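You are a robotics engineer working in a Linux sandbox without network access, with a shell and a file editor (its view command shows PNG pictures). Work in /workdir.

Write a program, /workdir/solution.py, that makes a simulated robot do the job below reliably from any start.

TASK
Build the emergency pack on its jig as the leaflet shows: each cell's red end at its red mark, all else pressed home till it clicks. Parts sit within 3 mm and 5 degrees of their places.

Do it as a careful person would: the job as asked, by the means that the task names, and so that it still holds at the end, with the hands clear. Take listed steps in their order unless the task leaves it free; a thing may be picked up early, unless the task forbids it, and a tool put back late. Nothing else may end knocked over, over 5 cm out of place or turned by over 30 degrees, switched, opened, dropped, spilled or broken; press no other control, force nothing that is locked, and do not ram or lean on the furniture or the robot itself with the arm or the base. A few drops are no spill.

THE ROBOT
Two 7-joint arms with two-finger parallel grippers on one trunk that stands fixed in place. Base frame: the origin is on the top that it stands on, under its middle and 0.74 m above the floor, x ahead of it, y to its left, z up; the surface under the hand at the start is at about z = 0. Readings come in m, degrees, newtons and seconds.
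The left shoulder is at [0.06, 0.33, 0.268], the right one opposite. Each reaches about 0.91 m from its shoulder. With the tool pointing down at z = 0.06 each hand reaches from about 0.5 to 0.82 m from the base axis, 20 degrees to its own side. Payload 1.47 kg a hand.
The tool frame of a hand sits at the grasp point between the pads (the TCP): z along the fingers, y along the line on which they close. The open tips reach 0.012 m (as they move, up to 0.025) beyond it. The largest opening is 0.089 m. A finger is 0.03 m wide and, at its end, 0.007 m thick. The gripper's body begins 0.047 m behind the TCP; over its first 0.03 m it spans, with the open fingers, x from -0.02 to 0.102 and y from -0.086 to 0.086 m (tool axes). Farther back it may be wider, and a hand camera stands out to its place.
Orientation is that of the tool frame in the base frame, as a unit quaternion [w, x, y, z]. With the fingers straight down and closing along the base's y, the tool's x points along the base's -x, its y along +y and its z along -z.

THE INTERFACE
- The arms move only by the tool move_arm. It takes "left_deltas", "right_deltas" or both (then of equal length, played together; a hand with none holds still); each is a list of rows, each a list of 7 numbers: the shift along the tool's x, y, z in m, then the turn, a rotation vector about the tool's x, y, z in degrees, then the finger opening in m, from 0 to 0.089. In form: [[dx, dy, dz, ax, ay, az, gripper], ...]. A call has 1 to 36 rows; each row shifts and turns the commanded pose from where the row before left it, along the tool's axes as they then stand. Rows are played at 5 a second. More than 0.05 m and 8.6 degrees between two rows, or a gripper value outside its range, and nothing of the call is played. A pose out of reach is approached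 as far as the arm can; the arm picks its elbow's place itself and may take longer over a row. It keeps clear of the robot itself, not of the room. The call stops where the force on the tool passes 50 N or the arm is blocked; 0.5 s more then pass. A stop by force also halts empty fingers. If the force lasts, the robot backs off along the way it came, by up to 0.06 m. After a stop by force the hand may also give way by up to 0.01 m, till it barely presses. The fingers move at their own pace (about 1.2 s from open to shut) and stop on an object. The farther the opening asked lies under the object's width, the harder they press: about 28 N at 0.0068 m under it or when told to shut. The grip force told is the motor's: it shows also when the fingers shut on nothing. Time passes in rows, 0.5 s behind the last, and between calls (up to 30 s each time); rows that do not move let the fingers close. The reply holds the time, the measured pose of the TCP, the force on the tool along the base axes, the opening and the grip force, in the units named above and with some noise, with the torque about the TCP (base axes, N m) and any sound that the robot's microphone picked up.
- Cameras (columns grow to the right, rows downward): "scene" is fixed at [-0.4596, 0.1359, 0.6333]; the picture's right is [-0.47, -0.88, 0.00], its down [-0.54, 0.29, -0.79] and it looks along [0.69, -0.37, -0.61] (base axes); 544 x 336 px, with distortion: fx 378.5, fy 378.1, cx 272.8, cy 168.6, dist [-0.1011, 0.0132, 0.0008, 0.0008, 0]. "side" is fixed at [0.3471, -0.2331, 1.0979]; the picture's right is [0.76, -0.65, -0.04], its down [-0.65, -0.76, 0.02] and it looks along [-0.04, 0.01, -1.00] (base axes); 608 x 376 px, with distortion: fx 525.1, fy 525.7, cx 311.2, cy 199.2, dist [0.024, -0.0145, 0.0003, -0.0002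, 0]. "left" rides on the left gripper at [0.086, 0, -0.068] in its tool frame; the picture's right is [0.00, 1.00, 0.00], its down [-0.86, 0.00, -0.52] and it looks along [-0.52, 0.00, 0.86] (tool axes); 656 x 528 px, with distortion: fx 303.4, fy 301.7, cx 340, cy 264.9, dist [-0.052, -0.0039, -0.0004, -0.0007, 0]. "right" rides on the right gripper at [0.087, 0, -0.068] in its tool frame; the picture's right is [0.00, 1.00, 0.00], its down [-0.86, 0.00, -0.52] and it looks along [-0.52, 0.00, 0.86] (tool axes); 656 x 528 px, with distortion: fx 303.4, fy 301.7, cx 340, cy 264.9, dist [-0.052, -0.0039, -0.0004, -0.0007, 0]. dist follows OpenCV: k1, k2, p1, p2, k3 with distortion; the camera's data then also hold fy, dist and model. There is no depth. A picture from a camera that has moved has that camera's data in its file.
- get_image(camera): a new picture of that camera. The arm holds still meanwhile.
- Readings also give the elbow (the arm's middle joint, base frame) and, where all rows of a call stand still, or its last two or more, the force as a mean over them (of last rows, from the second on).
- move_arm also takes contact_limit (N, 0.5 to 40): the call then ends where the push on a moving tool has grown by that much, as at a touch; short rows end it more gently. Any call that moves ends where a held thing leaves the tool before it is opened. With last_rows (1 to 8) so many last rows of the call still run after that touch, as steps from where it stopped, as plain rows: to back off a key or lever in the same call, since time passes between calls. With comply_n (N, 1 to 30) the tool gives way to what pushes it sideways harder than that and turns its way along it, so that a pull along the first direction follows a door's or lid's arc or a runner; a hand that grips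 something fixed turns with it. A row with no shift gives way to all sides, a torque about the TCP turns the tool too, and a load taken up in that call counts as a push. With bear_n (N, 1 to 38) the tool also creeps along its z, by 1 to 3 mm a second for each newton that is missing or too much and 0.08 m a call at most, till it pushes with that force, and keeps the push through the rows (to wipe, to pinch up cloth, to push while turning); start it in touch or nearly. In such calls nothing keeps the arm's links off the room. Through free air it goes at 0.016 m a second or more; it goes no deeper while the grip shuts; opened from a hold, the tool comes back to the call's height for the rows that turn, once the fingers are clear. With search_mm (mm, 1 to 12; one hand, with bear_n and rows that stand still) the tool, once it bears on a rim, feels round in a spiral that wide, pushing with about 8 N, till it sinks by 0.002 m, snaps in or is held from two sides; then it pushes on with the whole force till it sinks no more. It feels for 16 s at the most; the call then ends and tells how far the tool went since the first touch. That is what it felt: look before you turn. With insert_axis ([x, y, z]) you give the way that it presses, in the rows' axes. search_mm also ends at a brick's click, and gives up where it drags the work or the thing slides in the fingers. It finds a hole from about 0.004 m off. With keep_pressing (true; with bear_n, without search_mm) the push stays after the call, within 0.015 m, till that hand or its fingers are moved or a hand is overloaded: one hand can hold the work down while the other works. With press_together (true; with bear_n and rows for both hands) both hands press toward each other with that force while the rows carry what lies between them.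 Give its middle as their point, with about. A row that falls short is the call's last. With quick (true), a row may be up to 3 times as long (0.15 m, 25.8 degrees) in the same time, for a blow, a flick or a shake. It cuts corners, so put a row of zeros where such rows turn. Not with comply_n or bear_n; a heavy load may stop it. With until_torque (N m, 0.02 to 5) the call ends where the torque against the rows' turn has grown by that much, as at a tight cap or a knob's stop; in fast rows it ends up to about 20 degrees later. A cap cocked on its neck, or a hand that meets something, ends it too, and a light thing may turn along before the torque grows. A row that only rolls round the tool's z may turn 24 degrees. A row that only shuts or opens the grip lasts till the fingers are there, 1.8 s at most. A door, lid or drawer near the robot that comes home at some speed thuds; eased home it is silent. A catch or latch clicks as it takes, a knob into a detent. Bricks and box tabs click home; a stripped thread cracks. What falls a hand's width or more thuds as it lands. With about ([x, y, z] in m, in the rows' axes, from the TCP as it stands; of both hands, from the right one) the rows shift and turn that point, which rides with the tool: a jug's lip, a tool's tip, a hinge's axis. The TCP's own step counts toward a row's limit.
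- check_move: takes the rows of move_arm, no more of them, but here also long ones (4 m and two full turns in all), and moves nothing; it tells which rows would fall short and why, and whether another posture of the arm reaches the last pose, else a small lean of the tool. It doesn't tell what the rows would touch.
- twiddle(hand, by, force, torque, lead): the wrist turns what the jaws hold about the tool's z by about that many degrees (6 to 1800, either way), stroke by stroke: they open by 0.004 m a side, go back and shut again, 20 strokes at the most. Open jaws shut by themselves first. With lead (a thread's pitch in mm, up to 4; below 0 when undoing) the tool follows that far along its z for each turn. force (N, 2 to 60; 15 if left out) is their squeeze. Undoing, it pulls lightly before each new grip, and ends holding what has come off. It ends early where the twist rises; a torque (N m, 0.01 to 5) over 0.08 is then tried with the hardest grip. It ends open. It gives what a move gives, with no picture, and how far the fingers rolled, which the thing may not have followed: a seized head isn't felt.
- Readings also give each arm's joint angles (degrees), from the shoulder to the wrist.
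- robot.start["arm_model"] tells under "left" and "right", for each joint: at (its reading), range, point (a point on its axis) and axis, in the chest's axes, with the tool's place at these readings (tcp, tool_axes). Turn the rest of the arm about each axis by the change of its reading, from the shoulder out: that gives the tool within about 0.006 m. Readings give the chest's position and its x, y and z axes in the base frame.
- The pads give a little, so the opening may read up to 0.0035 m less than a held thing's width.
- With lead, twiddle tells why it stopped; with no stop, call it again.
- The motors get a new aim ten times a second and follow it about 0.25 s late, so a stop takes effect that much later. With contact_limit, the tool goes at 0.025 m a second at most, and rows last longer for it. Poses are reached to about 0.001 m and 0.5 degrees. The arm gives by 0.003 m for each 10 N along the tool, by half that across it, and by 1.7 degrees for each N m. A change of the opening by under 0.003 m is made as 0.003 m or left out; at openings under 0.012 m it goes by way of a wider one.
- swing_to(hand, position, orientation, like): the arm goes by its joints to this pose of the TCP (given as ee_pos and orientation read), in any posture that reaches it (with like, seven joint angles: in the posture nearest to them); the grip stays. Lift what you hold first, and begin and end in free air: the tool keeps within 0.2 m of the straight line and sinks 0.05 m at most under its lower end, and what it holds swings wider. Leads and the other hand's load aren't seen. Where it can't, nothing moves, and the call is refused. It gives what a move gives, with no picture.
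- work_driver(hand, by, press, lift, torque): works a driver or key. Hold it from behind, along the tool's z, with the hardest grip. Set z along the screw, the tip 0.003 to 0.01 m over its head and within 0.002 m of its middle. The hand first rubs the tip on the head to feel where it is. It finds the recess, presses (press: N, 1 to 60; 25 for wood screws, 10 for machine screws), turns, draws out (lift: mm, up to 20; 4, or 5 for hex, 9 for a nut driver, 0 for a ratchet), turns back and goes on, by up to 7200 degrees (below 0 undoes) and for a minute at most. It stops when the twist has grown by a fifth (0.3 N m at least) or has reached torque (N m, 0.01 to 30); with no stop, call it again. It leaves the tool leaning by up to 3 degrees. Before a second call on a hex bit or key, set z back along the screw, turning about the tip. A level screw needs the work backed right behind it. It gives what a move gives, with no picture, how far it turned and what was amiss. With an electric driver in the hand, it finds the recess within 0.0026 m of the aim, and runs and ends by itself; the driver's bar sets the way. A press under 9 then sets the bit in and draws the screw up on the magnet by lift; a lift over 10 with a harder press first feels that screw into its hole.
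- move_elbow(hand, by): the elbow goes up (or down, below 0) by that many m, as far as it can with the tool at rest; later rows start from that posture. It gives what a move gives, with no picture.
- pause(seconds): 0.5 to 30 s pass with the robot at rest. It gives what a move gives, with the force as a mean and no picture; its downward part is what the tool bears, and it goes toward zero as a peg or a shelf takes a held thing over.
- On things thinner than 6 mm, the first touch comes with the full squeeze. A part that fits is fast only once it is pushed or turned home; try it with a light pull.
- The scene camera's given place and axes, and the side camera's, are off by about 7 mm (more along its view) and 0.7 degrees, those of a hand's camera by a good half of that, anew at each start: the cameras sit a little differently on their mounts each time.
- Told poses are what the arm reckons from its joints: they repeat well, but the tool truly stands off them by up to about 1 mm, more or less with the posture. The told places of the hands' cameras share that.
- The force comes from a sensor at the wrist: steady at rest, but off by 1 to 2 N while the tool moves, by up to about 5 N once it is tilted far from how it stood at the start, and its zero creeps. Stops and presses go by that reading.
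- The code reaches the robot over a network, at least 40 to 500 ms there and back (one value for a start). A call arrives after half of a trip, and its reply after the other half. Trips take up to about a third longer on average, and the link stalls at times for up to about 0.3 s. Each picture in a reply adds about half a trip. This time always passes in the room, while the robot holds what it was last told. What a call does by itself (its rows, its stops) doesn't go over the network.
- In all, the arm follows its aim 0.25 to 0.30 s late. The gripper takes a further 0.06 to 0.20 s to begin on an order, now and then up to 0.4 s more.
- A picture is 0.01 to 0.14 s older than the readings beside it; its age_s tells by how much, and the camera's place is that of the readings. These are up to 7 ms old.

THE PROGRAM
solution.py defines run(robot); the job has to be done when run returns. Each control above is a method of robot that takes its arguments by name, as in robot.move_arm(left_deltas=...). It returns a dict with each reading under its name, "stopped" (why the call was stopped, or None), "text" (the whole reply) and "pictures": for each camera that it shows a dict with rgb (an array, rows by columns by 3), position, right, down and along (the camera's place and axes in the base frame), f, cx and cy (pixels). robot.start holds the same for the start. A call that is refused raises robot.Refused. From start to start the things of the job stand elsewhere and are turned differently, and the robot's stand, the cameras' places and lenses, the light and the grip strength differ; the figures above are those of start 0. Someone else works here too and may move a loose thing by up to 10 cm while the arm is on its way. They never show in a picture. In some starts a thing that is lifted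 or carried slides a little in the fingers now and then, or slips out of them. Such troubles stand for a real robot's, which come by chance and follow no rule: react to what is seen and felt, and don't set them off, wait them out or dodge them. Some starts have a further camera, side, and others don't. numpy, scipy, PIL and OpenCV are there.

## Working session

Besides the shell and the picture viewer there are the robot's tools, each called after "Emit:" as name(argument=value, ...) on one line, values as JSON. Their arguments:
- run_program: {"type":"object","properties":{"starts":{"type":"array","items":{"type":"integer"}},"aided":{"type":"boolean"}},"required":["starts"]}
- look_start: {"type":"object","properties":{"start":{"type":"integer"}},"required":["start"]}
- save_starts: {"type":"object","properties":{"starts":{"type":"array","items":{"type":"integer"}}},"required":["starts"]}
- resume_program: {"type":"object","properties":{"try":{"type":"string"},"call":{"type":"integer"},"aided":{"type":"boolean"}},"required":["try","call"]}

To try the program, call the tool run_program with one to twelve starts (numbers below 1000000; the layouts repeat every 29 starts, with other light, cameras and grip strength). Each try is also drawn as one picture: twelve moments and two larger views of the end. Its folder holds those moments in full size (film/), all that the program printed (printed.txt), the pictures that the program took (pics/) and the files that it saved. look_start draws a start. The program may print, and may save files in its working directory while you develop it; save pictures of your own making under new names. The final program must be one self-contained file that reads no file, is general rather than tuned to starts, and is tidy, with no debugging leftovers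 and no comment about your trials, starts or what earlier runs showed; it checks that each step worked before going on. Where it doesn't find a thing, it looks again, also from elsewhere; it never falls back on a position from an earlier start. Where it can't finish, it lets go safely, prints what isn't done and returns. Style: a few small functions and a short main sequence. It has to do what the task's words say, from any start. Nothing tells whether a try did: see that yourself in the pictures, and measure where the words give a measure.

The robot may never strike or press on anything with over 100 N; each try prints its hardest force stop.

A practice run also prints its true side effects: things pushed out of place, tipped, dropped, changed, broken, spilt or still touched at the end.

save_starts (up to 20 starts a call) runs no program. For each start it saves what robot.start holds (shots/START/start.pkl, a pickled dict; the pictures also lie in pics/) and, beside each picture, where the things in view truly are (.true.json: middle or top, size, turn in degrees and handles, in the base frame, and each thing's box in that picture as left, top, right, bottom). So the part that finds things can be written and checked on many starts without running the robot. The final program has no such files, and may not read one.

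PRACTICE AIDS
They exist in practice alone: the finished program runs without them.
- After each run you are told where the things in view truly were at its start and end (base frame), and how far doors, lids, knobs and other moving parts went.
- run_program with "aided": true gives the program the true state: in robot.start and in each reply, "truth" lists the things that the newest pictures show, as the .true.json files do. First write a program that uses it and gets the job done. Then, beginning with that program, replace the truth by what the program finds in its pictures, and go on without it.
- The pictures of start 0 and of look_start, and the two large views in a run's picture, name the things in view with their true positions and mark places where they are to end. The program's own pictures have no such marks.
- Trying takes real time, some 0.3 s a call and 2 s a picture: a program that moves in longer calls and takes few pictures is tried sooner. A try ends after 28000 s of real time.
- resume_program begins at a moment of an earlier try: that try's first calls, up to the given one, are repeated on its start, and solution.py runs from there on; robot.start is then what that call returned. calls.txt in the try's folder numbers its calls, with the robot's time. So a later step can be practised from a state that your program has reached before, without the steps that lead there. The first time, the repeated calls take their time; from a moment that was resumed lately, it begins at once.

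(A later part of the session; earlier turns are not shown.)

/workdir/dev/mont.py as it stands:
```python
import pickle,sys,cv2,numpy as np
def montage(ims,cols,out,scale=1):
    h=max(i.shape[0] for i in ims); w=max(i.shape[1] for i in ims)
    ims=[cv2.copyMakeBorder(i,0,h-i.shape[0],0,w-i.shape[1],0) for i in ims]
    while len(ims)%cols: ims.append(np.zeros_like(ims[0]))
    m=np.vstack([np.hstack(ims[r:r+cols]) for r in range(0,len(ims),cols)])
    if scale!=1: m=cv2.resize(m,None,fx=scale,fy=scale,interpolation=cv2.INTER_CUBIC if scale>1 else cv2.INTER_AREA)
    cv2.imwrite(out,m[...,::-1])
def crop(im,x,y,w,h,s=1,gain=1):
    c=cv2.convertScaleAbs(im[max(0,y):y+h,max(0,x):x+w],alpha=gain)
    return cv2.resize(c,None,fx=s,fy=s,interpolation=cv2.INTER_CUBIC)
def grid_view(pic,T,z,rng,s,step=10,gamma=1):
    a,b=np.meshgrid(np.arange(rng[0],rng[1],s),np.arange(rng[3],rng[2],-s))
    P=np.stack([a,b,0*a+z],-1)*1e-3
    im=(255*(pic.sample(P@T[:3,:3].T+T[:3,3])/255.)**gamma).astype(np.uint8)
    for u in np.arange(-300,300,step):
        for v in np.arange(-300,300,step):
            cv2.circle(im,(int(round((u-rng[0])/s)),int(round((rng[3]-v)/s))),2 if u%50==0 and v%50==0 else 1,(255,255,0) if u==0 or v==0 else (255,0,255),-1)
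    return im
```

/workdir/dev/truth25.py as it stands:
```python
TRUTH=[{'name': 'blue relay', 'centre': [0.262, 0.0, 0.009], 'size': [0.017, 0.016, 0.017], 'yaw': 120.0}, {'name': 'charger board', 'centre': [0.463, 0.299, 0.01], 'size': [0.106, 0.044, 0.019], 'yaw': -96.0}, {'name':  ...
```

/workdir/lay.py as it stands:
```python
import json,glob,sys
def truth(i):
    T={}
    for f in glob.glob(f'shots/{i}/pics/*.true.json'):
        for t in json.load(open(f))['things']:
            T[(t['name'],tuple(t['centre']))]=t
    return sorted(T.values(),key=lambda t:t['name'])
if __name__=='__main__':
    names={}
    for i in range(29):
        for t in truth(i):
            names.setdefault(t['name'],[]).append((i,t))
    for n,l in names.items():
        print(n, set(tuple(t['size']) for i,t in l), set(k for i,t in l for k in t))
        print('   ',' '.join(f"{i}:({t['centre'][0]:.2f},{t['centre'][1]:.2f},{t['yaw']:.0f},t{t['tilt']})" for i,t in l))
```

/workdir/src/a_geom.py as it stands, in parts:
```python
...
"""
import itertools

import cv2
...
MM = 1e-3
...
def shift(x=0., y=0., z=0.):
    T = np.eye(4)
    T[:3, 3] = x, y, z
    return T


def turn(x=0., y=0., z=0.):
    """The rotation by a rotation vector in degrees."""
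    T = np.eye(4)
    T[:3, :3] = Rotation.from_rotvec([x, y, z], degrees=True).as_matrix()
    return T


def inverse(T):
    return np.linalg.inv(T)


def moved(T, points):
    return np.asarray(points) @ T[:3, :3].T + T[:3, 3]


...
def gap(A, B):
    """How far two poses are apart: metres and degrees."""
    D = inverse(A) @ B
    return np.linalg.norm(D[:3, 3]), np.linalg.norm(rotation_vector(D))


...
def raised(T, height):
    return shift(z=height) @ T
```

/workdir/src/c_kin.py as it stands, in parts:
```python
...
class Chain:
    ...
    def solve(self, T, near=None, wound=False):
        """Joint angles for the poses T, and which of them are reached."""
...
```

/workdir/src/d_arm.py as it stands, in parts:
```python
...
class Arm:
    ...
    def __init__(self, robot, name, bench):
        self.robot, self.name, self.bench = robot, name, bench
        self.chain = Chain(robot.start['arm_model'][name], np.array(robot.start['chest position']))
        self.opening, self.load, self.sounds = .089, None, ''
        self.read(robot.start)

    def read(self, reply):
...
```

```bash
cd /workdir && cat > src/b1_shape.py <<'E'
# ---------------------------------------------------------------- shapes

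COLOURS = {'bench': (66, 97, 130), 'white': (205, 207, 203), 'grey': (118, 124, 126), 'black': (42, 43, 44),
           'red': (180, 58, 55), 'orange': (204, 118, 50), 'yellow': (200, 178, 62), 'green': (54, 139, 75),
           'lime': (105, 181, 88), 'olive': (55, 97, 64), 'blue': (40, 80, 170), 'wall': (78, 108, 106),
           'hidden': (1, 1, 1)}
CODE = {name: code for code, name in enumerate(COLOURS)}


def box(colour, x, y, z, bevel=0.):
    """A box between these limits, its edges bevelled."""
    corners = np.array(list(itertools.product(x, y, z)), float)
    inward = -bevel * np.sign(corners - corners.mean(0))
    return colour, np.concatenate([corners + inward * (1 - axis) for axis in np.eye(3)])


def drum(colour, x, y, *profile):
    """A round piece about an upright axis, from its (radius, height) pairs."""
    angles = np.arange(24) * np.pi / 12
    return colour, np.array([(x + r * np.cos(a), y + r * np.sin(a), z) for r, z in profile for a in angles])


def patch(colour, x, y, z):
    return box(colour, x, y, (z, z + .05))


def spot(colour, x, y, radius, z):
    return drum(colour, x, y, (radius, z), (radius, z + .05))


def about(middle, size):
    return middle - size / 2, middle + size / 2


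def crosses(eye, rays, low, high):
    """Which rays pass through the box between two corners."""
    with np.errstate(divide='ignore', invalid='ignore'):
        a, b = (low - eye) / rays, (high - eye) / rays
    return np.maximum(np.minimum(a, b).max(-1), 0) < np.maximum(a, b).min(-1)


class Shape:
    """A thing made of coloured convex pieces."""

    def __init__(self, *pieces):
        self.hulls = [ConvexHull(vertices * MM) for _, vertices in pieces]
        self.planes = [np.unique(hull.equations.round(7), axis=0) for hull in self.hulls]
        self.colours = np.array([CODE[colour] for colour, _ in pieces])
        vertices = np.concatenate([hull.points for hull in self.hulls])
        self.low, self.high = vertices.min(0), vertices.max(0)
        self.middle, self.size = (self.low + self.high) / 2, self.high - self.low

    def hit(self, pose, rays):
        """The depth and the piece that rays from the origin meet first; the shape is at pose."""
        eye, rays = inverse(pose)[:3, 3], rays @ pose[:3, :3]
        depth, piece = np.full(len(rays), np.inf), np.full(len(rays), -1)
        near = np.flatnonzero(crosses(eye, rays, self.low, self.high))
        with np.errstate(divide='ignore', invalid='ignore'):
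            for index, planes in enumerate(self.planes if len(near) else []):
                slope = planes[:, :3] @ rays[near].T
                t = -(planes[:, :3] @ eye + planes[:, 3])[:, None] / slope
                enter, leave = np.where(slope < 0, t, 0).max(0), np.where(slope >= 0, t, np.inf).min(0)
                first = (enter < leave) & (enter > 0) & (enter < depth[near])
                depth[near[first]], piece[near[first]] = enter[first], index
        return depth, piece

    @functools.cached_property
    def edges(self):
        """Samples along all edges: their piece, place and direction, and the two faces that meet there."""
        samples = []
        for owner, hull in enumerate(self.hulls):
            for a, (corners, neighbours) in enumerate(zip(hull.simplices, hull.neighbors)):
                for k, b in enumerate(neighbours):
                    if a < b and hull.equations[a, :3] @ hull.equations[b, :3] < .9999:
                        p, q = hull.points[np.delete(corners, k)]
                        length = np.linalg.norm(q - p)
                        count = int(min(length / MM + .6, 14 + length / MM / 4))
                        samples += [(owner, *(p + (q - p) * (n + .5) / count), *(q - p) / length,
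                                     *hull.equations[[a, b]].ravel()) for n in range(count)]
        samples = np.array(samples)
        return samples[:, 0].astype(int), samples[:, 1:4], samples[:, 4:7], samples[:, 7:].reshape(-1, 2, 4)

    @functools.cached_property
    def skin(self):
        """Samples of the surface: their place, their outward direction times their area, and their colour."""
        scatter = self.middle + self.size * np.random.default_rng(0).uniform(-.48, .48, (1500, 3))
        samples = []
        for way in np.r_[np.eye(3), -np.eye(3)]:
            eye = self.middle + 20 * way
            depth, piece = self.hit(shift(*-eye), scatter - eye)
            for colour in np.unique(self.colours[piece[piece >= 0]]):
                found = np.flatnonzero((piece >= 0) & (self.colours[piece] == colour))
                area = len(found) / len(found[:20]) / abs(way @ self.size)
                samples += [(*(eye + depth[i] * (scatter[i] - eye)), *way * area, colour) for i in found[:20]]
        samples = np.array(samples)
        return samples[:, :3], samples[:, 3:6], samples[:, 6].astype(int)

    def frame(self, margin=0., count=5):
        """Points along the edges of the box around the shape."""
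        grid = np.array(list(itertools.product(np.linspace(-1, 1, count), repeat=3)))
        return self.middle + grid[(abs(grid) == 1).sum(1) > 1] * (self.size / 2 + margin)


E
cat > src/b3_parts.py <<'E'
# ---------------------------------------------------------------- the parts and their places

def resting(shape, *turns):
    """The poses in which a shape lies on the bench after these turns, its middle over the origin."""
    poses = [T @ shift(*-shape.middle) for T in turns]
    return [raised(T, -moved(T, shape.frame())[:, 2].min()) for T in poses]


class Kind:
    """A kind of thing. It is recognised by its mark colour, and looks the same after its twin turns.

    It is held over the point hold (x, y, lowest fingertip height), across width, with the camera facing along
    facing. It first meets its seat entry millimetres above it. socket is the size of the hole in its bottom.
    """

    def __init__(self, name, mark, pieces, hold=(0, 0, 0), facing=0, width=0, entry=0, twins=(0,), socket=None):
        self.name, self.mark, self.shape, self.socket = name, CODE[mark], Shape(*pieces), socket
        self.hold, self.facing, self.width, self.entry = np.multiply(hold, MM), facing, width * MM, entry * MM
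        self.twins = [turn(z=angle) for angle in twins]
        self.small = self.shape.size.max() < .025
        falls = [turn(x=90), turn(y=90), turn(x=180)] if self.small else []
        self.rests = resting(self.shape, turn(), *falls)


def brick(name, colour, size, socket, hold, facing, *marks):
    body = box(colour, about(0, size[0]), about(0, size[1]), (0, size[2]), .7)
    return Kind(name, colour, [body, *marks], hold, facing, size[0 if facing else 1], 4.7, (0, 180), socket)


def knob(name, colour, stem):
    pieces = [drum(colour, 0, 0, (7.9, 3), (7.9, 11.7), (5.8, 13.8)), drum(colour, 0, 0, (stem, 0), (stem, 3))]
    return Kind(name, colour, pieces, (0, 0, 4.5), 0, 16, 3, range(0, 360, 30))


def hood(colour, half, closed):
    """The walls of the lid and of the cover, closed at one end."""
    return [box(colour, (-half, half), (-28.9, 28.9), (27.5, 29.9)),
            box(colour, (closed * (half - 2.5), closed * half), (-28.9, 28.9), (0, 29.9)),
            *[box(colour, (-half, half), (side * 26.5, side * 28.9), (0, 29.9)) for side in (-1, 1)]]


BAYS = ((34.25, 1), (68.5, -1), (102.75, 1))
JIG = Kind('jig', 'grey', [patch('grey', (-160, 160), (-50, 50), 7.95),
                           *[drum('yellow', x, 10, (2.75, 8), (2.75, 15.3), (1.2, 18.6)) for x in (-135, 135)]])
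LEAFLET = Kind('leaflet', 'grey', [patch('white', (-210, 210), (0, 326), 0)])
CASE = Kind('case', 'red', [
    box('white', (-128, 128), (-29, 29), (0, 3)), box('white', (-142, 142), (1, 19), (0, 2.9)),
    *[box('white', (-125, 125), (23 * side, 26 * side), (1, 10.7)) for side in (-1, 1)],
    *[box('white', (122 * side, 125 * side), (-26, 26), (1, 10.7)) for side in (-1, 1)],
    *[box('white', about(x + side, 2.5), (-16, 16), (1, 16)) for x, _ in BAYS for side in (-13.25, 13.25)],
    *[patch('red', about(x, 16), about(14.8 * side, 10.2), 3) for x, side in BAYS]], (5, 0, 4), 0, 52, 10.6)
BOARD = Kind('board', 'yellow', [
    box('olive', (-53, 53), (-22, 22), (0, 1.6)),
    patch('orange', about(-42, 15.3), about(11.2, 20.4), 1.6), box('black', about(-42, 5.6), about(11.2, 11), (1, 6.2)),
    patch('lime', about(-42, 15.3), about(-11.2, 20.4), 1.6), box('black', about(-42, 5.6), about(-11.2, 8), (1, 6.2)),
    patch('blue', about(-5, 18.2), about(10.5, 18.4), 1.6), box('black', about(-5, 9.6), about(10.5, 8.3), (1, 6.2)),
    patch('red', about(-5, 20.2), about(-13, 13.1), 1.6), box('black', about(-5, 11), about(-13, 3.9), (1, 6.2)),
    box('yellow', (20, 38), (-10, 10), (1.6, 18.5), .8), box('black', (19.8, 38.2), (-3.45, 3.45), (1.6, 18.8)),
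    *[drum('black', 46, y, (3.7, 1.6), (3.7, 10.4)) for y in (-4, -14)]], (25, 0, 8), 0, 20, 6.5)
FUSE = brick('fuse', 'red', (19, 11, 16), (11.5, 4.5), (0, 0, 6), 0, patch('white', (-6, 6), (-2.5, 2.5), 16))
RELAY = brick('relay', 'blue', (17, 16, 16.7), (10, 9), (0, 2, 6), 90, patch('white', (-5.5, 5.5), (-4, 4), 16.7))
GREEN = brick('green terminal', 'lime', (13, 16, 16), (6, 8.5), (0, 2, 6), 90)
ORANGE = brick('orange terminal', 'orange', (13, 19, 16), (6, 11.5), (0, 4, 6), 90)
CORD = brick('cord grip', 'black', (12, 18, 17), (6, 10), (0, 4, 9), 90)
CELL = Kind('cell', 'yellow', [(colour, points[:, [1, 2, 0]] + (0, 0, 11.5)) for colour, points in (
    drum('yellow', 0, 0, (10.2, -21.2), (11.45, -20), (11.45, 11)), spot('grey', 0, 0, 5, 21.2),
    drum('red', 0, 0, (11.45, 11), (11.45, 20), (10.2, 21.2)))], (0, 0, 9), 0, 43, 13)
CELL.twins = [shift(z=.0115) @ turn(y=angle) @ shift(z=-.0115) for angle in (0, -15, 15, -30, 30)]
CELL.rests = [raised(CELL.rests[0], 3.5 * MM), CELL.rests[0]]
LID = Kind('lid', 'green', [*hood('white', 96, 1), patch('green', (-10, 90), (-23, 23), 29.9),
                            *[spot(colour, x, 0, 10.5, 29.9) for colour, x in (('red', -70), ('green', -35))],
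                            *[spot('white', x, 0, 8.3, 29.95) for x in (-70, -35)]], (5, 0, 10), 0, 58, 7.7)
COVER = Kind('cover', 'yellow', [*hood('grey', 30, -1), ('yellow', np.array([
    (x, y, z) for x, y in ((-14.1, -11.9), (14.1, -11.9), (0, 13.8)) for z in (29.9, 29.95)]))], (0, 0, 10), 0, 58, 7.7)
LENS, BUTTON = knob('lens', 'green', 3.5), knob('button', 'red', 4.5)


def place(x, y, z, yaw=0):
    return shift(x * MM, y * MM, z * MM) @ turn(z=yaw)


# The leaflet's steps: each part with its seat on the jig, whose x runs from the terminals to the cells.
STEPS = [(CASE, place(0, 0, 8)), (BOARD, place(-42, 0, 13)),
         (FUSE, place(-47, -13, 14.6)), (RELAY, place(-47, 10.5, 14.6)),
         (GREEN, place(-84, -11.2, 14.6, 180)), (ORANGE, place(-84, 11.2, 14.6)),
         (CORD, place(-111, -11.75, 11, 180)), (CORD, place(-111, 11.75, 11)),
         *[(CELL, place(x, 0, 11, 90 - 90 * side)) for x, side in BAYS],
         (LID, place(32, 0, 11)), (COVER, place(-98, 0, 11)), (LENS, place(-3, 0, 38)), (BUTTON, place(-38, 0, 38))]
KINDS = sorted({kind.name: kind for kind, _ in STEPS}.values(), key=lambda kind: -kind.shape.size.max())


class Thing:
    """A thing where it was last seen, from how far, and how well it matched."""

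    def __init__(self, kind, pose, distance=0., score=1.):
        self.kind, self.pose, self.distance, self.score, self.sure = kind, pose, distance, score, False

    @property
    def middle(self):
        return moved(self.pose, self.kind.shape.middle)

    @property
    def upright(self):
        return self.pose[2, 2] > .8

    def block(self):
        return block(self.pose @ shift(*self.kind.shape.middle), self.kind.shape.size / 2)


E
python3 - <<'E'
import re
p='/workdir/src/a_geom.py'; s=open(p).read().replace('import itertools\n','import functools\nimport itertools\n'); 
s=s.rstrip()+'''


def spun(T, point, x=0., y=0., yaw=0.):
    """A pose turned about the upright through a point, and shifted along the bench."""
    return shift(point[0] + x, point[1] + y) @ turn(z=yaw) @ shift(-point[0], -point[1]) @ T


def nudge(x):
    """A small change of pose: millimetres and degrees."""
    return shift(*np.multiply(x[:3], MM)) @ turn(*x[3:6])


'''
s=s.replace("T[:3, :3] = Rotation.from_rotvec([x, y, z], degrees=True).as_matrix()","T[:3, :3] = cv2.Rodrigues(np.radians([x, y, z]))[0]")
open(p,'w').write(s)
E
cat > src/b2_see.py <<'E'
# ---------------------------------------------------------------- pictures

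PALETTE = np.array(list(COLOURS.values()), np.float32)
TINT = np.array([(.7, 0, -.7), (-.4, .8, -.4), (.2, .2, .2)], np.float32).T
FAMILY = np.array([CODE[{'white': 'grey', 'lime': 'green', 'olive': 'green'}.get(name, name)] for name in COLOURS])


def classify(rgb):
    """The colour of each pixel, once the picture is balanced on the blue of the bench."""
    hue, saturation, value = cv2.split(cv2.cvtColor(rgb, cv2.COLOR_RGB2HSV))
    mat = rgb[(hue > 97) & (hue < 116) & (saturation > 80) & (value > 35)]
    gain = PALETTE[0] / np.median(mat, 0) if len(mat) > 2000 else 1
    balanced = cv2.GaussianBlur((rgb * gain).astype(np.float32), (0, 0), .6) + .1
    light = balanced.sum(2, keepdims=True)
    names = [name for name in COLOURS if name not in ('white', 'black', 'hidden')]
    shades = np.r_[PALETTE[[CODE[name] for name in names]], np.float32([(52, 90, 135), (62, 84, 105)])]
    shades /= shades.sum(1, keepdims=True)
    nearest = ((balanced / light) @ shades.T - (shades ** 2).sum(1) / 2).argmax(2)
    classes = np.array([CODE[name] for name in names] + [CODE['bench']] * 2, np.uint8)[nearest]
    dull = (classes == CODE['grey']) | (classes == CODE['wall'])
    classes[(light[..., 0] < 60) | dull & (light[..., 0] < 215)] = CODE['black']
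    return classes


class Picture:
    """A picture with its camera. scene lists what is known to be in view, as (shape, pose in the base frame)."""

    def __init__(self, data, correction=np.eye(4)):
        self.rgb, self.told, self.scene = data['rgb'], shift(*data['position']), []
        self.told[:3, :3] = Rotation.from_matrix(np.transpose([data['right'], data['down'], data['along']])).as_matrix()
        self.camera = self.told @ correction
        self.focal = np.array([data['f'], data.get('fy', data['f'])])
        self.centre = np.array([data['cx'], data['cy']])
        self.lens = np.array(data.get('dist', [0] * 5), float)
        self.tints = cv2.GaussianBlur(self.rgb.astype(np.float32) @ TINT, (0, 0), .6)
        self.classes = classify(self.rgb)

    @property
    def eye(self):
        return self.camera[:3, 3]

    def pixels(self, local):
        """Where points given in the camera's frame show."""
        x, y = np.moveaxis(local[..., :2] / np.maximum(local[..., 2:], 1e-3), -1, 0)
        k1, k2, p1, p2, k3 = self.lens
        r2 = np.minimum(x * x + y * y, 3)
        k = 1 + r2 * (k1 + r2 * (k2 + r2 * k3))
        bent = [x * k + 2 * p1 * x * y + p2 * (r2 + 2 * x * x), y * k + p1 * (r2 + 2 * y * y) + 2 * p2 * x * y]
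        return np.stack(bent, -1) * self.focal + self.centre

    def project(self, points):
        return self.pixels(moved(inverse(self.camera), points))

    def rays(self, pixels):
        """The directions of pixels in the camera's frame."""
        flat = (np.reshape(pixels, (-1, 1, 2)) - self.centre) / self.focal
        flat = cv2.undistortPointsIter(flat, np.eye(3), self.lens, None, None, (cv2.TERM_CRITERIA_COUNT, 12, 0))
        return np.c_[flat[:, 0], np.ones(len(flat))]

    def ground(self, pixels, height):
        """The points at this height that show at the pixels."""
        rays = self.rays(pixels) @ self.camera[:3, :3].T
        return self.eye + rays * ((height - self.eye[2]) / np.minimum(rays[:, 2:], -1e-3))

    def inside(self, pixels, border=4):
        return ((pixels > border) & (pixels < np.subtract(self.rgb.shape[1::-1], border + 1))).all(-1)

    def colour_at(self, pixels):
        inside = self.inside(pixels, 0)
        x, y = np.moveaxis(np.where(inside[..., None], pixels + .5, 0).astype(int), -1, 0)
        return np.where(inside, self.classes[y, x], CODE['hidden'])

    def hide(self, covered):
        """Marks as hidden the pixels for whose rays (base frame) the function holds."""
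        height, width = self.classes.shape
        grid = np.stack(np.meshgrid(np.arange(1.5, width, 4), np.arange(1.5, height, 4)), -1)
        rays = self.rays(grid) @ self.camera[:3, :3].T
        mask = covered(rays / np.linalg.norm(rays, axis=1)[:, None]).reshape(grid.shape[:2]).astype(np.uint8)
        self.classes[cv2.resize(mask, (width, height), interpolation=cv2.INTER_NEAREST) > 0] = CODE['hidden']

    def cast(self, pixels, shape, local, others):
        """For each pixel the depth, the colour and the piece of the shape (or -1) that the models show there."""
        rays = self.rays(pixels)
        depth, piece = shape.hit(local, rays)
        colour = np.where(piece < 0, CODE['bench'], shape.colours[piece])
        for other, pose in others:
            if other is not shape or gap(self.camera @ local, pose)[0] > .012:
                d, p = other.hit(inverse(self.camera) @ pose, rays)
                nearer = d < depth - MM * (piece >= 0)
                depth[nearer], colour[nearer], piece[nearer] = d[nearer], other.colours[p[nearer]], -1
        return depth, colour, piece


def sample(image, pixels):
    pixels = pixels.astype(np.float32)
    return cv2.remap(image, pixels[..., 0], pixels[..., 1], cv2.INTER_LINEAR, borderMode=cv2.BORDER_REPLICATE)


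def outline(picture, shape, local):
    """The points of a shape that show as borders between colours, their normals and the change of tint there."""
    owner, points, along, faces = shape.edges
    sides, placed = faces @ inverse(local)[:, 3], moved(local, points)
    index = np.flatnonzero(sides[:, 0] * sides[:, 1] < 0)
    index = index[picture.inside(picture.pixels(placed[index])) & (placed[index, 2] > .02)]
    if not len(index):
        return np.zeros((0, 3)), np.zeros((0, 2)), np.zeros((0, 3))
    pixels = picture.pixels(placed[index])
    tangent = picture.pixels(placed[index] + along[index] @ local[:3, :3].T * MM) - pixels
    normal = tangent[:, ::-1] * (1, -1) / (np.linalg.norm(tangent, axis=1)[:, None] + 1e-9)
    found = picture.cast(np.r_[pixels - 1.5 * normal, pixels + 1.5 * normal], shape, local, picture.scene)
    depth, colour, piece = (np.reshape(v, (2, -1)) for v in found)
    own = piece == owner[index]
    keep = (own[0] != own[1]) & (colour[0] != colour[1]) & (colour != CODE['hidden']).all(0)
    keep &= np.where(own[0], depth[1], depth[0]) > placed[index, 2] - 2 * MM
    return points[index[keep]], normal[keep], ((PALETTE[colour[1]] - PALETTE[colour[0]]) @ TINT)[keep]


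def find_edges(picture, pixels, normals, change, reach):
    """How far along its normal each expected border lies in the picture, and how clear it is."""
    if not len(pixels):
        return np.zeros(0), np.zeros(0)
    steps = np.arange(-reach - 1, reach + 1.1, .5)
    lines = pixels[:, None] + steps[:, None] * normals[:, None]
    across = normals[:, None, ::-1] * (1, -1)
    profile = sum(sample(picture.tints, lines + side * across) for side in (-1, 0, 1)) / 3
    slope = profile[:, 2:] - profile[:, :-2]
    strength = np.linalg.norm(change[:, :2], axis=1)[:, None]
    by_hue = (slope[..., :2] * change[:, None, :2]).sum(2) / (strength + 1e-9)
    by_light = np.where(abs(change[:, 2:]) > 55, slope[..., 2] * np.sign(change[:, 2:]), abs(slope[..., 2]))
    score = np.where(strength > 20, by_hue, by_light)
    middle = score[:, 1:-1]
    peaks = (middle >= score[:, :-2]) & (middle > score[:, 2:])
    best = np.argmax(peaks * middle * (1 - .4 * (steps[2:-2] / reach) ** 2), 1)
    before, top, after = (score[np.arange(len(best)), best + k] for k in range(3))
    offset = steps[2 + best] + .25 * np.clip((before - after) / np.minimum(before - 2 * top + after, -1e-6), -1, 1)
    return offset, np.clip((top - 2) / 5, 0, 1) * peaks[np.arange(len(best)), best]


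def adjust(views, place, sigma, reaches):
    """Fits parameters to the edges in pictures.

    views lists (picture, shape); place(x) gives the pose of each shape in its camera's frame; sigma says how far
    each parameter may be from 0. Returns the parameters and the share of the edges that agree with them.
    """
    x, free, support = np.zeros(len(sigma)), np.flatnonzero(sigma), 0.
    for reach in reaches:
        seen, clear = [], []
        for (picture, shape), local in zip(views, place(x)):
            points, normals, change = outline(picture, shape, local)
            pixels = picture.pixels(moved(local, points))
            offset, weight = find_edges(picture, pixels, normals, change, reach)
            seen.append((picture, points, normals, (pixels * normals).sum(1) + offset))
            clear.append(weight)
        clear = np.concatenate(clear)
        if len(clear) < 10:
            return x, 0.

        def misfit(x):
            return np.concatenate([(picture.pixels(moved(local, points)) * normals).sum(1) - found
                                   for (picture, points, normals, found), local in zip(seen, place(x))])

        error = misfit(x)
        J = np.stack([(misfit(x + .01 * np.eye(len(x))[k]) - error) / .01 for k in free], 1)
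        dx, prior = np.zeros(len(free)), 1 / np.array(sigma, float)[free] ** 2
        for width in np.geomspace(reach, max(.5, reach / 5), 6):
            weight = clear / (1 + ((error + J @ dx) / width) ** 2) ** 2
            dx = -np.linalg.solve((J.T * weight) @ J + np.diag(prior), (J.T * weight) @ error + prior * x[free])
        x[free] += dx
        support = np.mean((clear > .1) / (1 + (error + J @ dx) ** 4))
    return x, support


def settle(thing, pictures, reaches=(5, 3, 2), sigma=(3, 3, 0, 0, 0, 8)):
    """The pose of a thing on the bench that fits the pictures best, and how well it does."""
    around = shift(*thing.middle)

    def pose(x):
        return around @ nudge(x) @ inverse(around) @ thing.pose

    x, support = adjust([(picture, thing.kind.shape) for picture in pictures],
                        lambda x: [inverse(picture.camera) @ pose(x) for picture in pictures], sigma, reaches)
    return pose(x), support


E
cat > src/b4_find.py <<'E'
# ---------------------------------------------------------------- finding things in a picture

LIKENESS = .75 * (FAMILY[:, None] == FAMILY) + .25 * np.eye(len(COLOURS))
LIKENESS[CODE['white'], CODE['grey']] = 1
LIKENESS[[CODE['grey'], CODE['white'], CODE['black']], [CODE['black'], CODE['black'], CODE['grey']]] = .5
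LIKENESS[:, CODE['hidden']] = .45


def agreement(picture, kind, poses):
    """How well the colours on and around a thing at each of the poses agree with the picture, from 0 to 1."""
    shape, local = kind.shape, inverse(picture.camera) @ np.reshape(poses, (-1, 4, 4))
    points, areas, colours = shape.skin
    ring = shape.frame(2.5 * MM + .015 * shape.size.max())
    R, t = local[:, :3, :3], local[:, None, :3, 3]
    seen = picture.colour_at(picture.pixels(np.r_[points, ring] @ R.transpose(0, 2, 1) + t))
    eye = -t @ R
    weight = np.maximum(((eye - points) * areas).sum(2), 0)
    groups = colours[:, None] == np.unique(colours)
    shares = weight @ groups + 1e-9
    matches = (weight * LIKENESS[colours, seen[:, :len(points)]]) @ groups / shares
    shares = np.sqrt(shares / shares.sum(1, keepdims=True))
    around = np.full(len(COLOURS), .1)
    around[[CODE[name] for name in ('bench', 'wall', 'hidden', 'black')]] = 1, .7, .6, .5
    around[FAMILY == FAMILY[kind.mark]] = 0
    free = ~crosses(eye, ring - eye, shape.low - MM, shape.high + MM)
    clear = (free * around[seen[:, len(points):]]).sum(1) / (free.sum(1) + 1e-9)
    return np.exp((shares * np.log(matches + .03)).sum(1) / shares.sum(1) * .6 + np.log(clear + .03) * .4) - .03


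def planar(x, y, yaw):
    """Poses along the bench, for many places at once."""
    x, y, yaw = np.broadcast_arrays(x, y, np.radians(yaw))
    T = np.tile(np.eye(4), (yaw.size, 1, 1))
    T[:, 0, 3], T[:, 1, 3], T[:, 1, 0], T[:, 0, 0] = x.ravel(), y.ravel(), np.sin(yaw).ravel(), np.cos(yaw).ravel()
    T[:, 0, 1], T[:, 1, 1] = -T[:, 1, 0], T[:, 0, 0]
    return T


def climb(rate, poses, spread, rounds=4):
    """The best pose near the given ones, by scattering ever closer around those that rate highest."""
    random = np.random.default_rng(0)
    for narrowing in .6 ** np.arange(rounds):
        best = np.repeat(poses[np.argsort(-rate(poses))[:4]], 12, 0)
        steps = random.normal(0, narrowing, (3, len(best))) * (np.arange(len(best)) % 12 > 0)
        poses = best @ planar(steps[0] * spread, steps[1] * spread / 2, steps[2] * 6)
    rates = rate(poses)
    return poses[rates.argmax()], rates.max()


def blobs(picture, family):
    """The patches of a family of colours: their middles, and their areas as if they lay on the bench."""
    mask = cv2.morphologyEx((FAMILY[picture.classes] == family).astype(np.uint8), cv2.MORPH_OPEN, np.ones((3, 3)))
    _, _, stats, middles = cv2.connectedComponentsWithStats(mask)
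    for area, middle in zip(stats[1:, 4], middles[1:]):
        distance = np.linalg.norm(picture.ground(middle, .01)[0] - picture.eye)
        depth = distance / np.linalg.norm(picture.rays(middle)[0])
        if area > 12 and distance < 1.6:
            yield middle, area * depth ** 3 / distance / picture.focal.prod()


def match(picture, kind, rest, pixel):
    """The thing of this kind that agrees best with the picture, given that a mark of it shows at the pixel."""
    shape, poses = kind.shape, []
    yaws = np.arange(0, 360, 15 if kind.small else 6)
    for hull in itertools.compress(shape.hulls[:1] if kind.small else shape.hulls, shape.colours == kind.mark):
        mark = moved(rest, hull.points.mean(0))
        poses.append(planar(*picture.ground(pixel, mark[2])[0, :2], yaws) @ shift(-mark[0], -mark[1]))
    pose, score = climb(lambda poses: agreement(picture, kind, poses @ rest), np.concatenate(poses),
                        .08 * shape.size.max(), 2 if kind.small else 5)
    return Thing(kind, pose @ rest, np.linalg.norm(pose[:3, 3] - picture.eye), score)


def shows(picture, thing, pixel, margin=3 * MM):
    """Whether the pixel lies on a thing."""
    local, shape = inverse(thing.pose) @ picture.camera, thing.kind.shape
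    return crosses(local[:3, 3], picture.rays(pixel)[0] @ local[:3, :3].T, shape.low - margin, shape.high + margin)


def detect(picture, kinds):
    """The things of these kinds that a picture shows, the larger ones found first."""
    found, patches = [], {family: list(blobs(picture, family)) for family in {FAMILY[kind.mark] for kind in kinds}}
    for kind in kinds:
        marked = max(hull.area for hull in itertools.compress(kind.shape.hulls, kind.shape.colours == kind.mark))
        larger = [thing for thing in found if not thing.kind.small]
        for pixel, area in patches[FAMILY[kind.mark]]:
            if .04 * marked < area < .7 * marked and not any(shows(picture, thing, pixel) for thing in larger):
                thing = max((match(picture, kind, rest, pixel) for rest in kind.rests[:3]), key=lambda t: t.score)
                rivals = [other for other in found if np.linalg.norm(other.middle - thing.middle) < .015]
                if thing.score > max([.6] + [other.score for other in rivals]):
                    found = [other for other in found if other not in rivals] + [thing]
    return found


def socket_evidence(thing, picture):
    """Up to 1 where a picture shows the socket of a brick as expected, down to -1 where it should and does not."""
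    if thing.kind.socket is None:
        return 0.
    sight = moved(inverse(thing.pose), picture.eye)
    facing = np.clip((-sight[2] / np.linalg.norm(sight) - .15) / .2, 0, 1)
    grid = np.array([(x, y, 0) for x in (-1, -.5, 0, .5, 1) for y in (-1, -.5, 0, .5, 1)])
    hole, face = np.multiply((*thing.kind.socket, 0), MM / 2), thing.kind.shape.size / 2
    points = np.stack([grid * hole * .6, grid / np.maximum(abs(grid).max(1), .1)[:, None] * (hole + face) / 2])
    pixels = picture.project(moved(thing.pose, points))
    if (picture.colour_at(pixels) == CODE['hidden']).any():
        return 0.
    inner, rim = sample(picture.rgb, pixels).max(2).astype(float)
    return facing * np.clip((.84 - np.percentile(inner, 75) / (np.percentile(rim, 40) + 1)) / .1, -1, 1)


def identify(kinds, pictures, middle):
    """The ways in which a small thing near a point may lie, the likeliest first, without repeats."""
    first, guesses = pictures[0], []
    for kind in kinds:
        for rest in kind.rests:
            start = match(first, kind, rest, first.project(middle))
            for yaw in (0, 90, 180, 270):
                thing = Thing(kind, spun(start.pose, start.middle, yaw=yaw))
                if not any(alike(thing, other) for other in guesses):
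                    thing.pose, support = settle(thing, pictures, (4, 2))
                    thing.score = support + np.mean([agreement(picture, kind, thing.pose) for picture in pictures])
                    evidence = [socket_evidence(thing, picture) for picture in pictures]
                    thing.score += .3 * max(evidence, key=abs)
                    guesses.append(thing)
    guesses.sort(key=lambda thing: -thing.score)
    return [thing for i, thing in enumerate(guesses) if not any(alike(thing, other) for other in guesses[:i])]


def alike(a, b):
    return a.kind is b.kind and any(gap(a.pose @ twin, b.pose)[1] < 20 for twin in a.kind.twins)


E
cat > dev/lib.py <<'E'
import sys,pickle,time,glob,json,os; sys.path.insert(0,'/workdir/dev'); sys.path.insert(0,'/workdir')
from mont import *
import lay
for f in sorted(glob.glob('/workdir/src/*.py')): exec(compile(open(f).read(),f,'exec'))
def paint(pic): return (PALETTE[pic.classes]).astype(np.uint8)
def draw(im,pic,thing,col=(255,0,255),s=1,off=(0,0)):
    L=inverse(pic.camera)@thing.pose; pts,n,ch=outline(pic,thing.kind.shape,L)
    for p in pic.pixels(moved(L,pts)): cv2.circle(im,tuple(int(v) for v in np.round(((p-off+.5)*s-.5)*16)),12,col,-1,cv2.LINE_AA,4)
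    return im
def zoom(pic,things,s=3,pad=20,gamma=1,around=None):
    px=np.concatenate([pic.project(moved(t.pose,t.kind.shape.frame())) for t in (around or things)])
    lo=np.clip(px.min(0)-pad,0,600).astype(int); hi=np.clip(px.max(0)+pad,10,700).astype(int)
    im=cv2.resize((255*(pic.rgb[lo[1]:hi[1],lo[0]:hi[0]]/255)**gamma).astype(np.uint8),None,fx=s,fy=s,interpolation=cv2.INTER_CUBIC)
    for t,c in zip(things,[(255,0,255),(0,255,255),(255,255,0)]*9): draw(im,pic,t,c,s,lo)
    return im
E
cat > /tmp/v.py <<'E'
import sys; sys.path.insert(0,'dev')
from lib import *
ims=[]
for i,c in ((9,'left'),(4,'left'),(21,'left'),(14,'right'),(28,'left'),(22,'left')):
    s=pickle.load(open(f'shots/{i}/start.pkl','rb')); P=Picture(s['pictures'][c]); t=time.time()
    F=detect(P,[JIG]+KINDS); print(i,round(time.time()-t,2),[(f.kind.name,round(f.score,2)) for f in F])
    im=paint(P)
    for f in F: draw(im,P,f)
    ims.append(im)
montage(ims,3,'view/a.png')
E
python3 /tmp/v.py
```

```text
9 0.7 [('jig', np.float64(0.93)), ('jig', np.float64(0.8)), ('jig', np.float64(0.67)), ('jig', np.float64(0.66)), ('case', np.float64(0.76)), ('case', np.float64(0.74)), ('case', np.float64(0.68)), ('cover', np.float64(0.77)), ('cord grip', np.float64(0.96)), ('cord grip', np.float64(0.92)), ('cord grip', np.float64(0.72)), ('cord grip', np.float64(0.69)), ('cord grip', np.float64(0.75)), ('lens', np.float64(0.93)), ('button', np.float64(1.0)), ('button', np.float64(0.89))]
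4 0.47 [('jig', np.float64(0.96)), ('case', np.float64(0.6)), ('case', np.float64(0.61)), ('case', np.float64(0.67)), ('case', np.float64(0.62)), ('lid', np.float64(0.71)), ('board', np.float64(0.71)), ('orange terminal', np.float64(0.95)), ('cord grip', np.float64(0.94)), ('green terminal', np.float64(0.92)), ('button', np.float64(0.78))]
21 0.71 [('jig', np.float64(0.98)), ('jig', np.float64(0.74)), ('jig', np.float64(0.7)), ('jig', np.float64(0.6)), ('case', np.float64(0.71)), ('case', np.float64(0.64)), ('case', np.float64(0.75)), ('case', np.float64(0.74)), ('case', np.float64(0.64)), ('orange terminal', np.float64(0.81)), ('cord grip', np.float64(0.91)), ('cord grip', np.float64(0.63)), ('cord grip', np.float64(0.65)), ('relay', np.float64(0.63)), ('lens', np.float64(0.95)), ('button', np.float64(0.99))]
14 0.66 [('jig', np.float64(0.96)), ('jig', np.float64(0.64)), ('case', np.float64(0.68)), ('case', np.float64(0.61)), ('case', np.float64(0.64)), ('case', np.float64(0.72)), ('fuse', np.float64(0.79)), ('cord grip', np.float64(0.65)), ('cord grip', np.float64(0.87)), ('green terminal', np.float64(0.93)), ('lens', np.float64(0.86))]
28 0.71 [('jig', np.float64(0.96)), ('jig', np.float64(0.77)), ('jig', np.float64(0.66)), ('case', np.float64(0.66)), ('case', np.float64(0.63)), ('case', np.float64(0.68)), ('case', np.float64(0.7)), ('cover', np.float64(0.73)), ('cell', np.float64(0.84)), ('cell', np.float64(0.81)), ('cell', np.float64(0.84)), ('orange terminal', np.float64(0.99)), ('cord grip', np.float64(0.99)), ('lens', np.float64(0.64)), ('button', np.float64(0.87))]
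22 0.71 [('jig', np.float64(0.97)), ('case', np.float64(0.72)), ('case', np.float64(0.65)), ('case', np.float64(0.73)), ('case', np.float64(0.66)), ('board', np.float64(0.6)), ('cover', np.float64(0.61)), ('orange terminal', np.float64(0.97)), ('cord grip', np.float64(0.99)), ('cord grip', np.float64(0.6)), ('lens', np.float64(0.62))]
```

View /workdir/view/a.png

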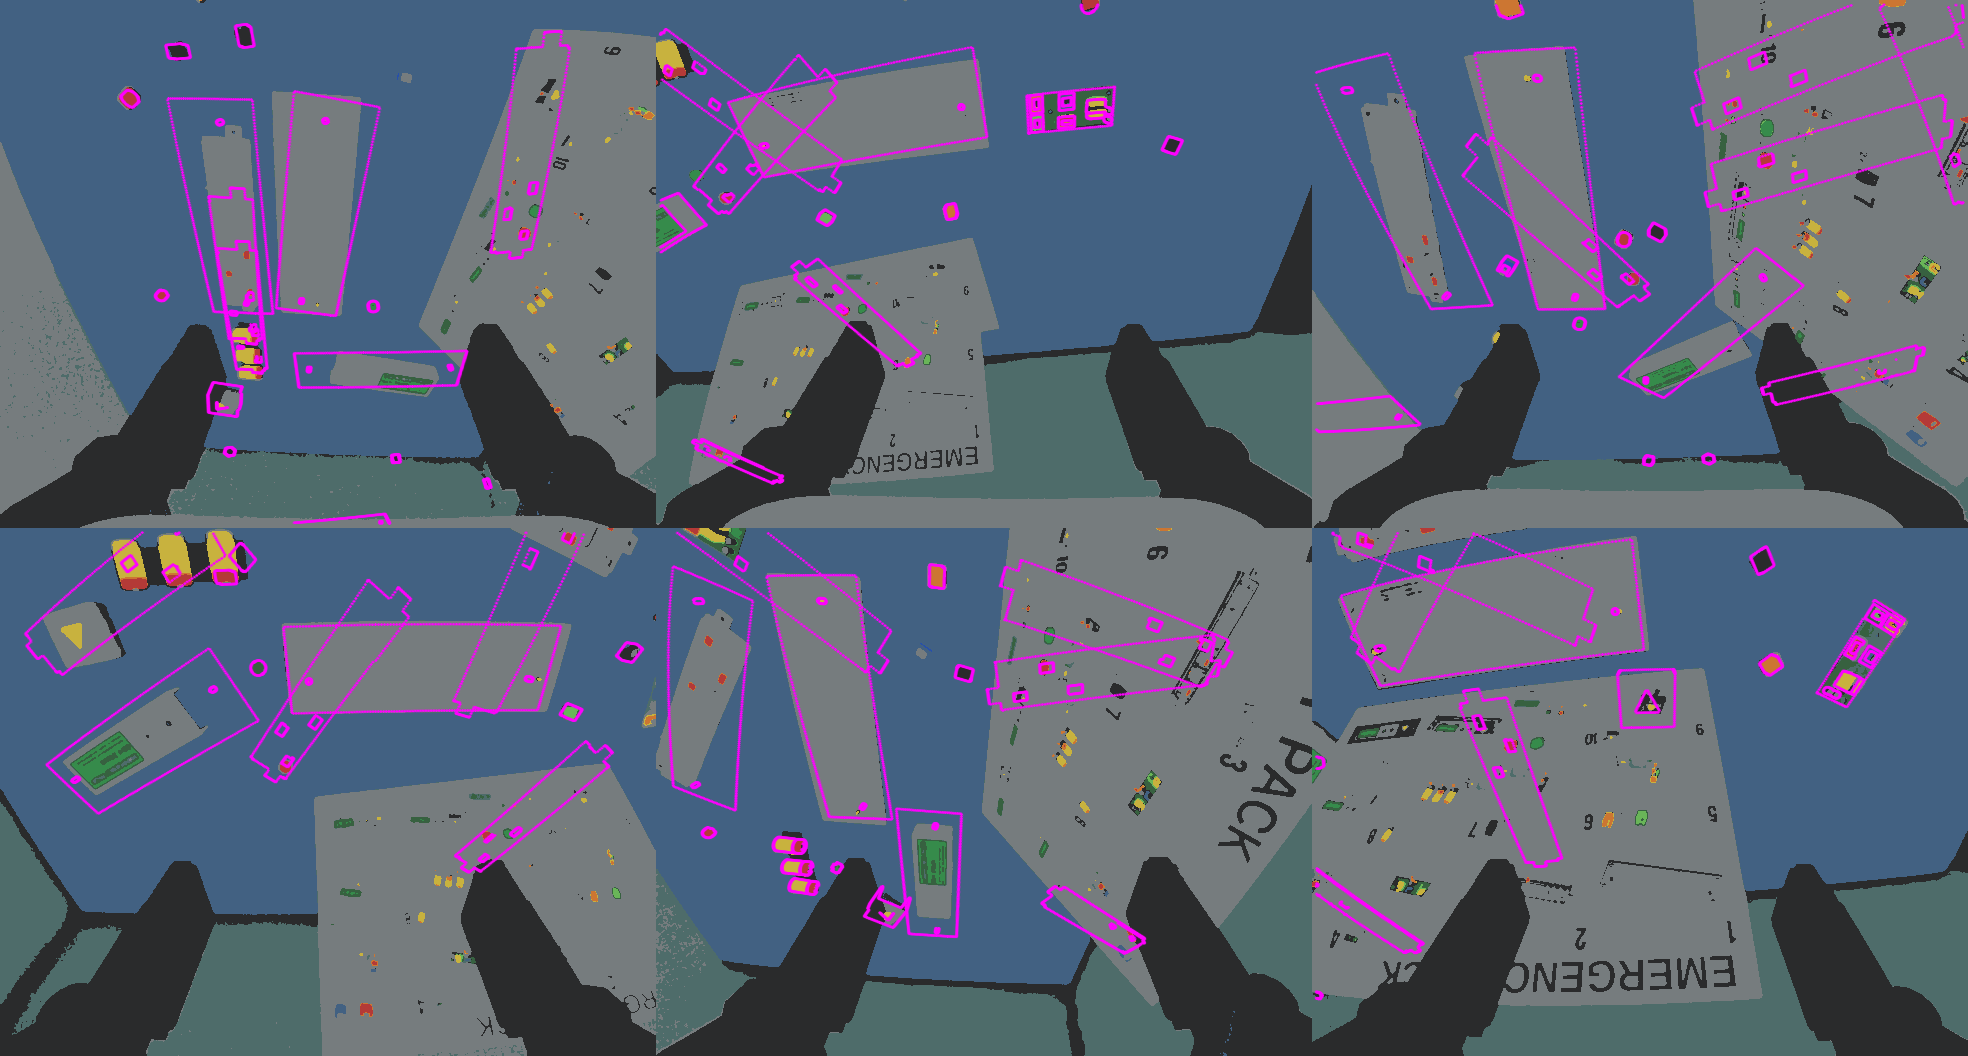

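```bash
cd /workdir && cat > /tmp/v.py <<'E'
import sys; sys.path.insert(0,'dev')
from lib import *
ims=[];BB=[]
for i in range(40):
  s=pickle.load(open(f'shots/{i}/start.pkl','rb'))
  for c in ('left','right'):
    P=Picture(s['pictures'][c]); rgb=P.rgb
    hue, saturation, value = cv2.split(cv2.cvtColor(rgb, cv2.COLOR_RGB2HSV))
    m=(hue > 97) & (hue < 116) & (saturation > 80) & (value > 35)
    if m.sum()<5000: continue
    b=cv2.GaussianBlur((rgb*(PALETTE[0]/np.median(rgb[m],0))).astype(np.float32),(0,0),.6); ch=b/(b.sum(2,keepdims=True)+1)
    mm=cv2.erode(m.astype(np.uint8),np.ones((9,9)))>0
    BB.append(np.percentile(ch[mm][:,2],[.2,99.5]).tolist()+np.percentile((ch[...,2]-ch[...,1])[mm],[.2,99.5]).tolist())
    for t in lay.truth(i):
        if 'relay' in t['name']:
            px=P.project(np.array(t['centre']))
            if P.inside(px,16) and px[1]<320:
                x,y=px.astype(int); w=ch[y-14:y+14,x-14:x+14].reshape(-1,3); k=np.argsort(-(w[:,2]-w[:,1]))
                print(i,c,w[k[10]].round(2),w[k[40]].round(2),w[k[80]].round(2),'bench',np.median(w,0).round(2))
                ims.append(crop(rgb,x-14,y-14,28,28,6))
print(np.percentile(BB,[0,10,50,90,100],axis=0).round(3))
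montage(ims,10,'view/a.png')
E
python3 /tmp/v.py
```

```text
2 left [0.14 0.29 0.57] [0.15 0.29 0.55] [0.19 0.29 0.51] bench [0.24 0.33 0.43]
3 left [0.12 0.28 0.6 ] [0.13 0.29 0.58] [0.14 0.29 0.56] bench [0.21 0.33 0.45]
3 right [0.14 0.29 0.57] [0.17 0.29 0.54] [0.18 0.3  0.51] bench [0.24 0.32 0.44]
8 left [0.13 0.3  0.56] [0.17 0.3  0.53] [0.19 0.31 0.5 ] bench [0.23 0.33 0.44]
9 left [0.17 0.3  0.53] [0.18 0.3  0.52] [0.18 0.3  0.51] bench [0.23 0.32 0.44]
10 left [0.18 0.3  0.52] [0.19 0.3  0.51] [0.19 0.31 0.5 ] bench [0.23 0.33 0.44]
12 right [0.16 0.29 0.54] [0.18 0.3  0.52] [0.18 0.31 0.5 ] bench [0.24 0.33 0.43]
14 left [0.12 0.29 0.58] [0.13 0.29 0.57] [0.15 0.3  0.54] bench [0.22 0.33 0.44]
15 left [0.1  0.29 0.6 ] [0.11 0.29 0.59] [0.15 0.29 0.55] bench [0.23 0.33 0.44]
18 left [0.15 0.29 0.55] [0.19 0.3  0.5 ] [0.21 0.31 0.48] bench [0.23 0.33 0.44]
19 left [0.09 0.28 0.62] [0.12 0.29 0.59] [0.16 0.3  0.54] bench [0.22 0.33 0.45]
20 left [0.18 0.3  0.52] [0.19 0.3  0.51] [0.19 0.3  0.5 ] bench [0.23 0.32 0.44]
21 left [0.1  0.29 0.61] [0.12 0.29 0.58] [0.17 0.3  0.53] bench [0.22 0.33 0.45]
23 left [0.13 0.29 0.57] [0.15 0.3  0.55] [0.18 0.3  0.52] bench [0.23 0.32 0.44]
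25 left [0.13 0.29 0.58] [0.14 0.29 0.57] [0.15 0.29 0.55] bench [0.22 0.32 0.46]
26 left [0.12 0.29 0.58] [0.18 0.3  0.51] [0.2  0.31 0.49] bench [0.23 0.33 0.44]
28 left [0.15 0.3  0.54] [0.18 0.3  0.52] [0.18 0.31 0.5 ] bench [0.24 0.33 0.43]
31 left [0.13 0.29 0.58] [0.16 0.29 0.55] [0.19 0.3  0.51] bench [0.23 0.33 0.44]
32 left [0.13 0.29 0.58] [0.13 0.3  0.56] [0.17 0.3  0.52] bench [0.22 0.33 0.45]
32 right [0.16 0.3  0.53] [0.19 0.3  0.51] [0.19 0.31 0.49] bench [0.24 0.32 0.43]
37 left [0.13 0.29 0.57] [0.16 0.3  0.54] [0.18 0.3  0.51] bench [0.22 0.33 0.44]
39 left [0.19 0.3  0.51] [0.19 0.3  0.5 ] [0.19 0.31 0.49] bench [0.23 0.32 0.44]
[[0.365 0.454 0.005 0.124]
 [0.417 0.455 0.086 0.126]
 [0.424 0.459 0.093 0.13 ]
 [0.43  0.463 0.099 0.136]
 [0.434 0.468 0.107 0.141]]
```

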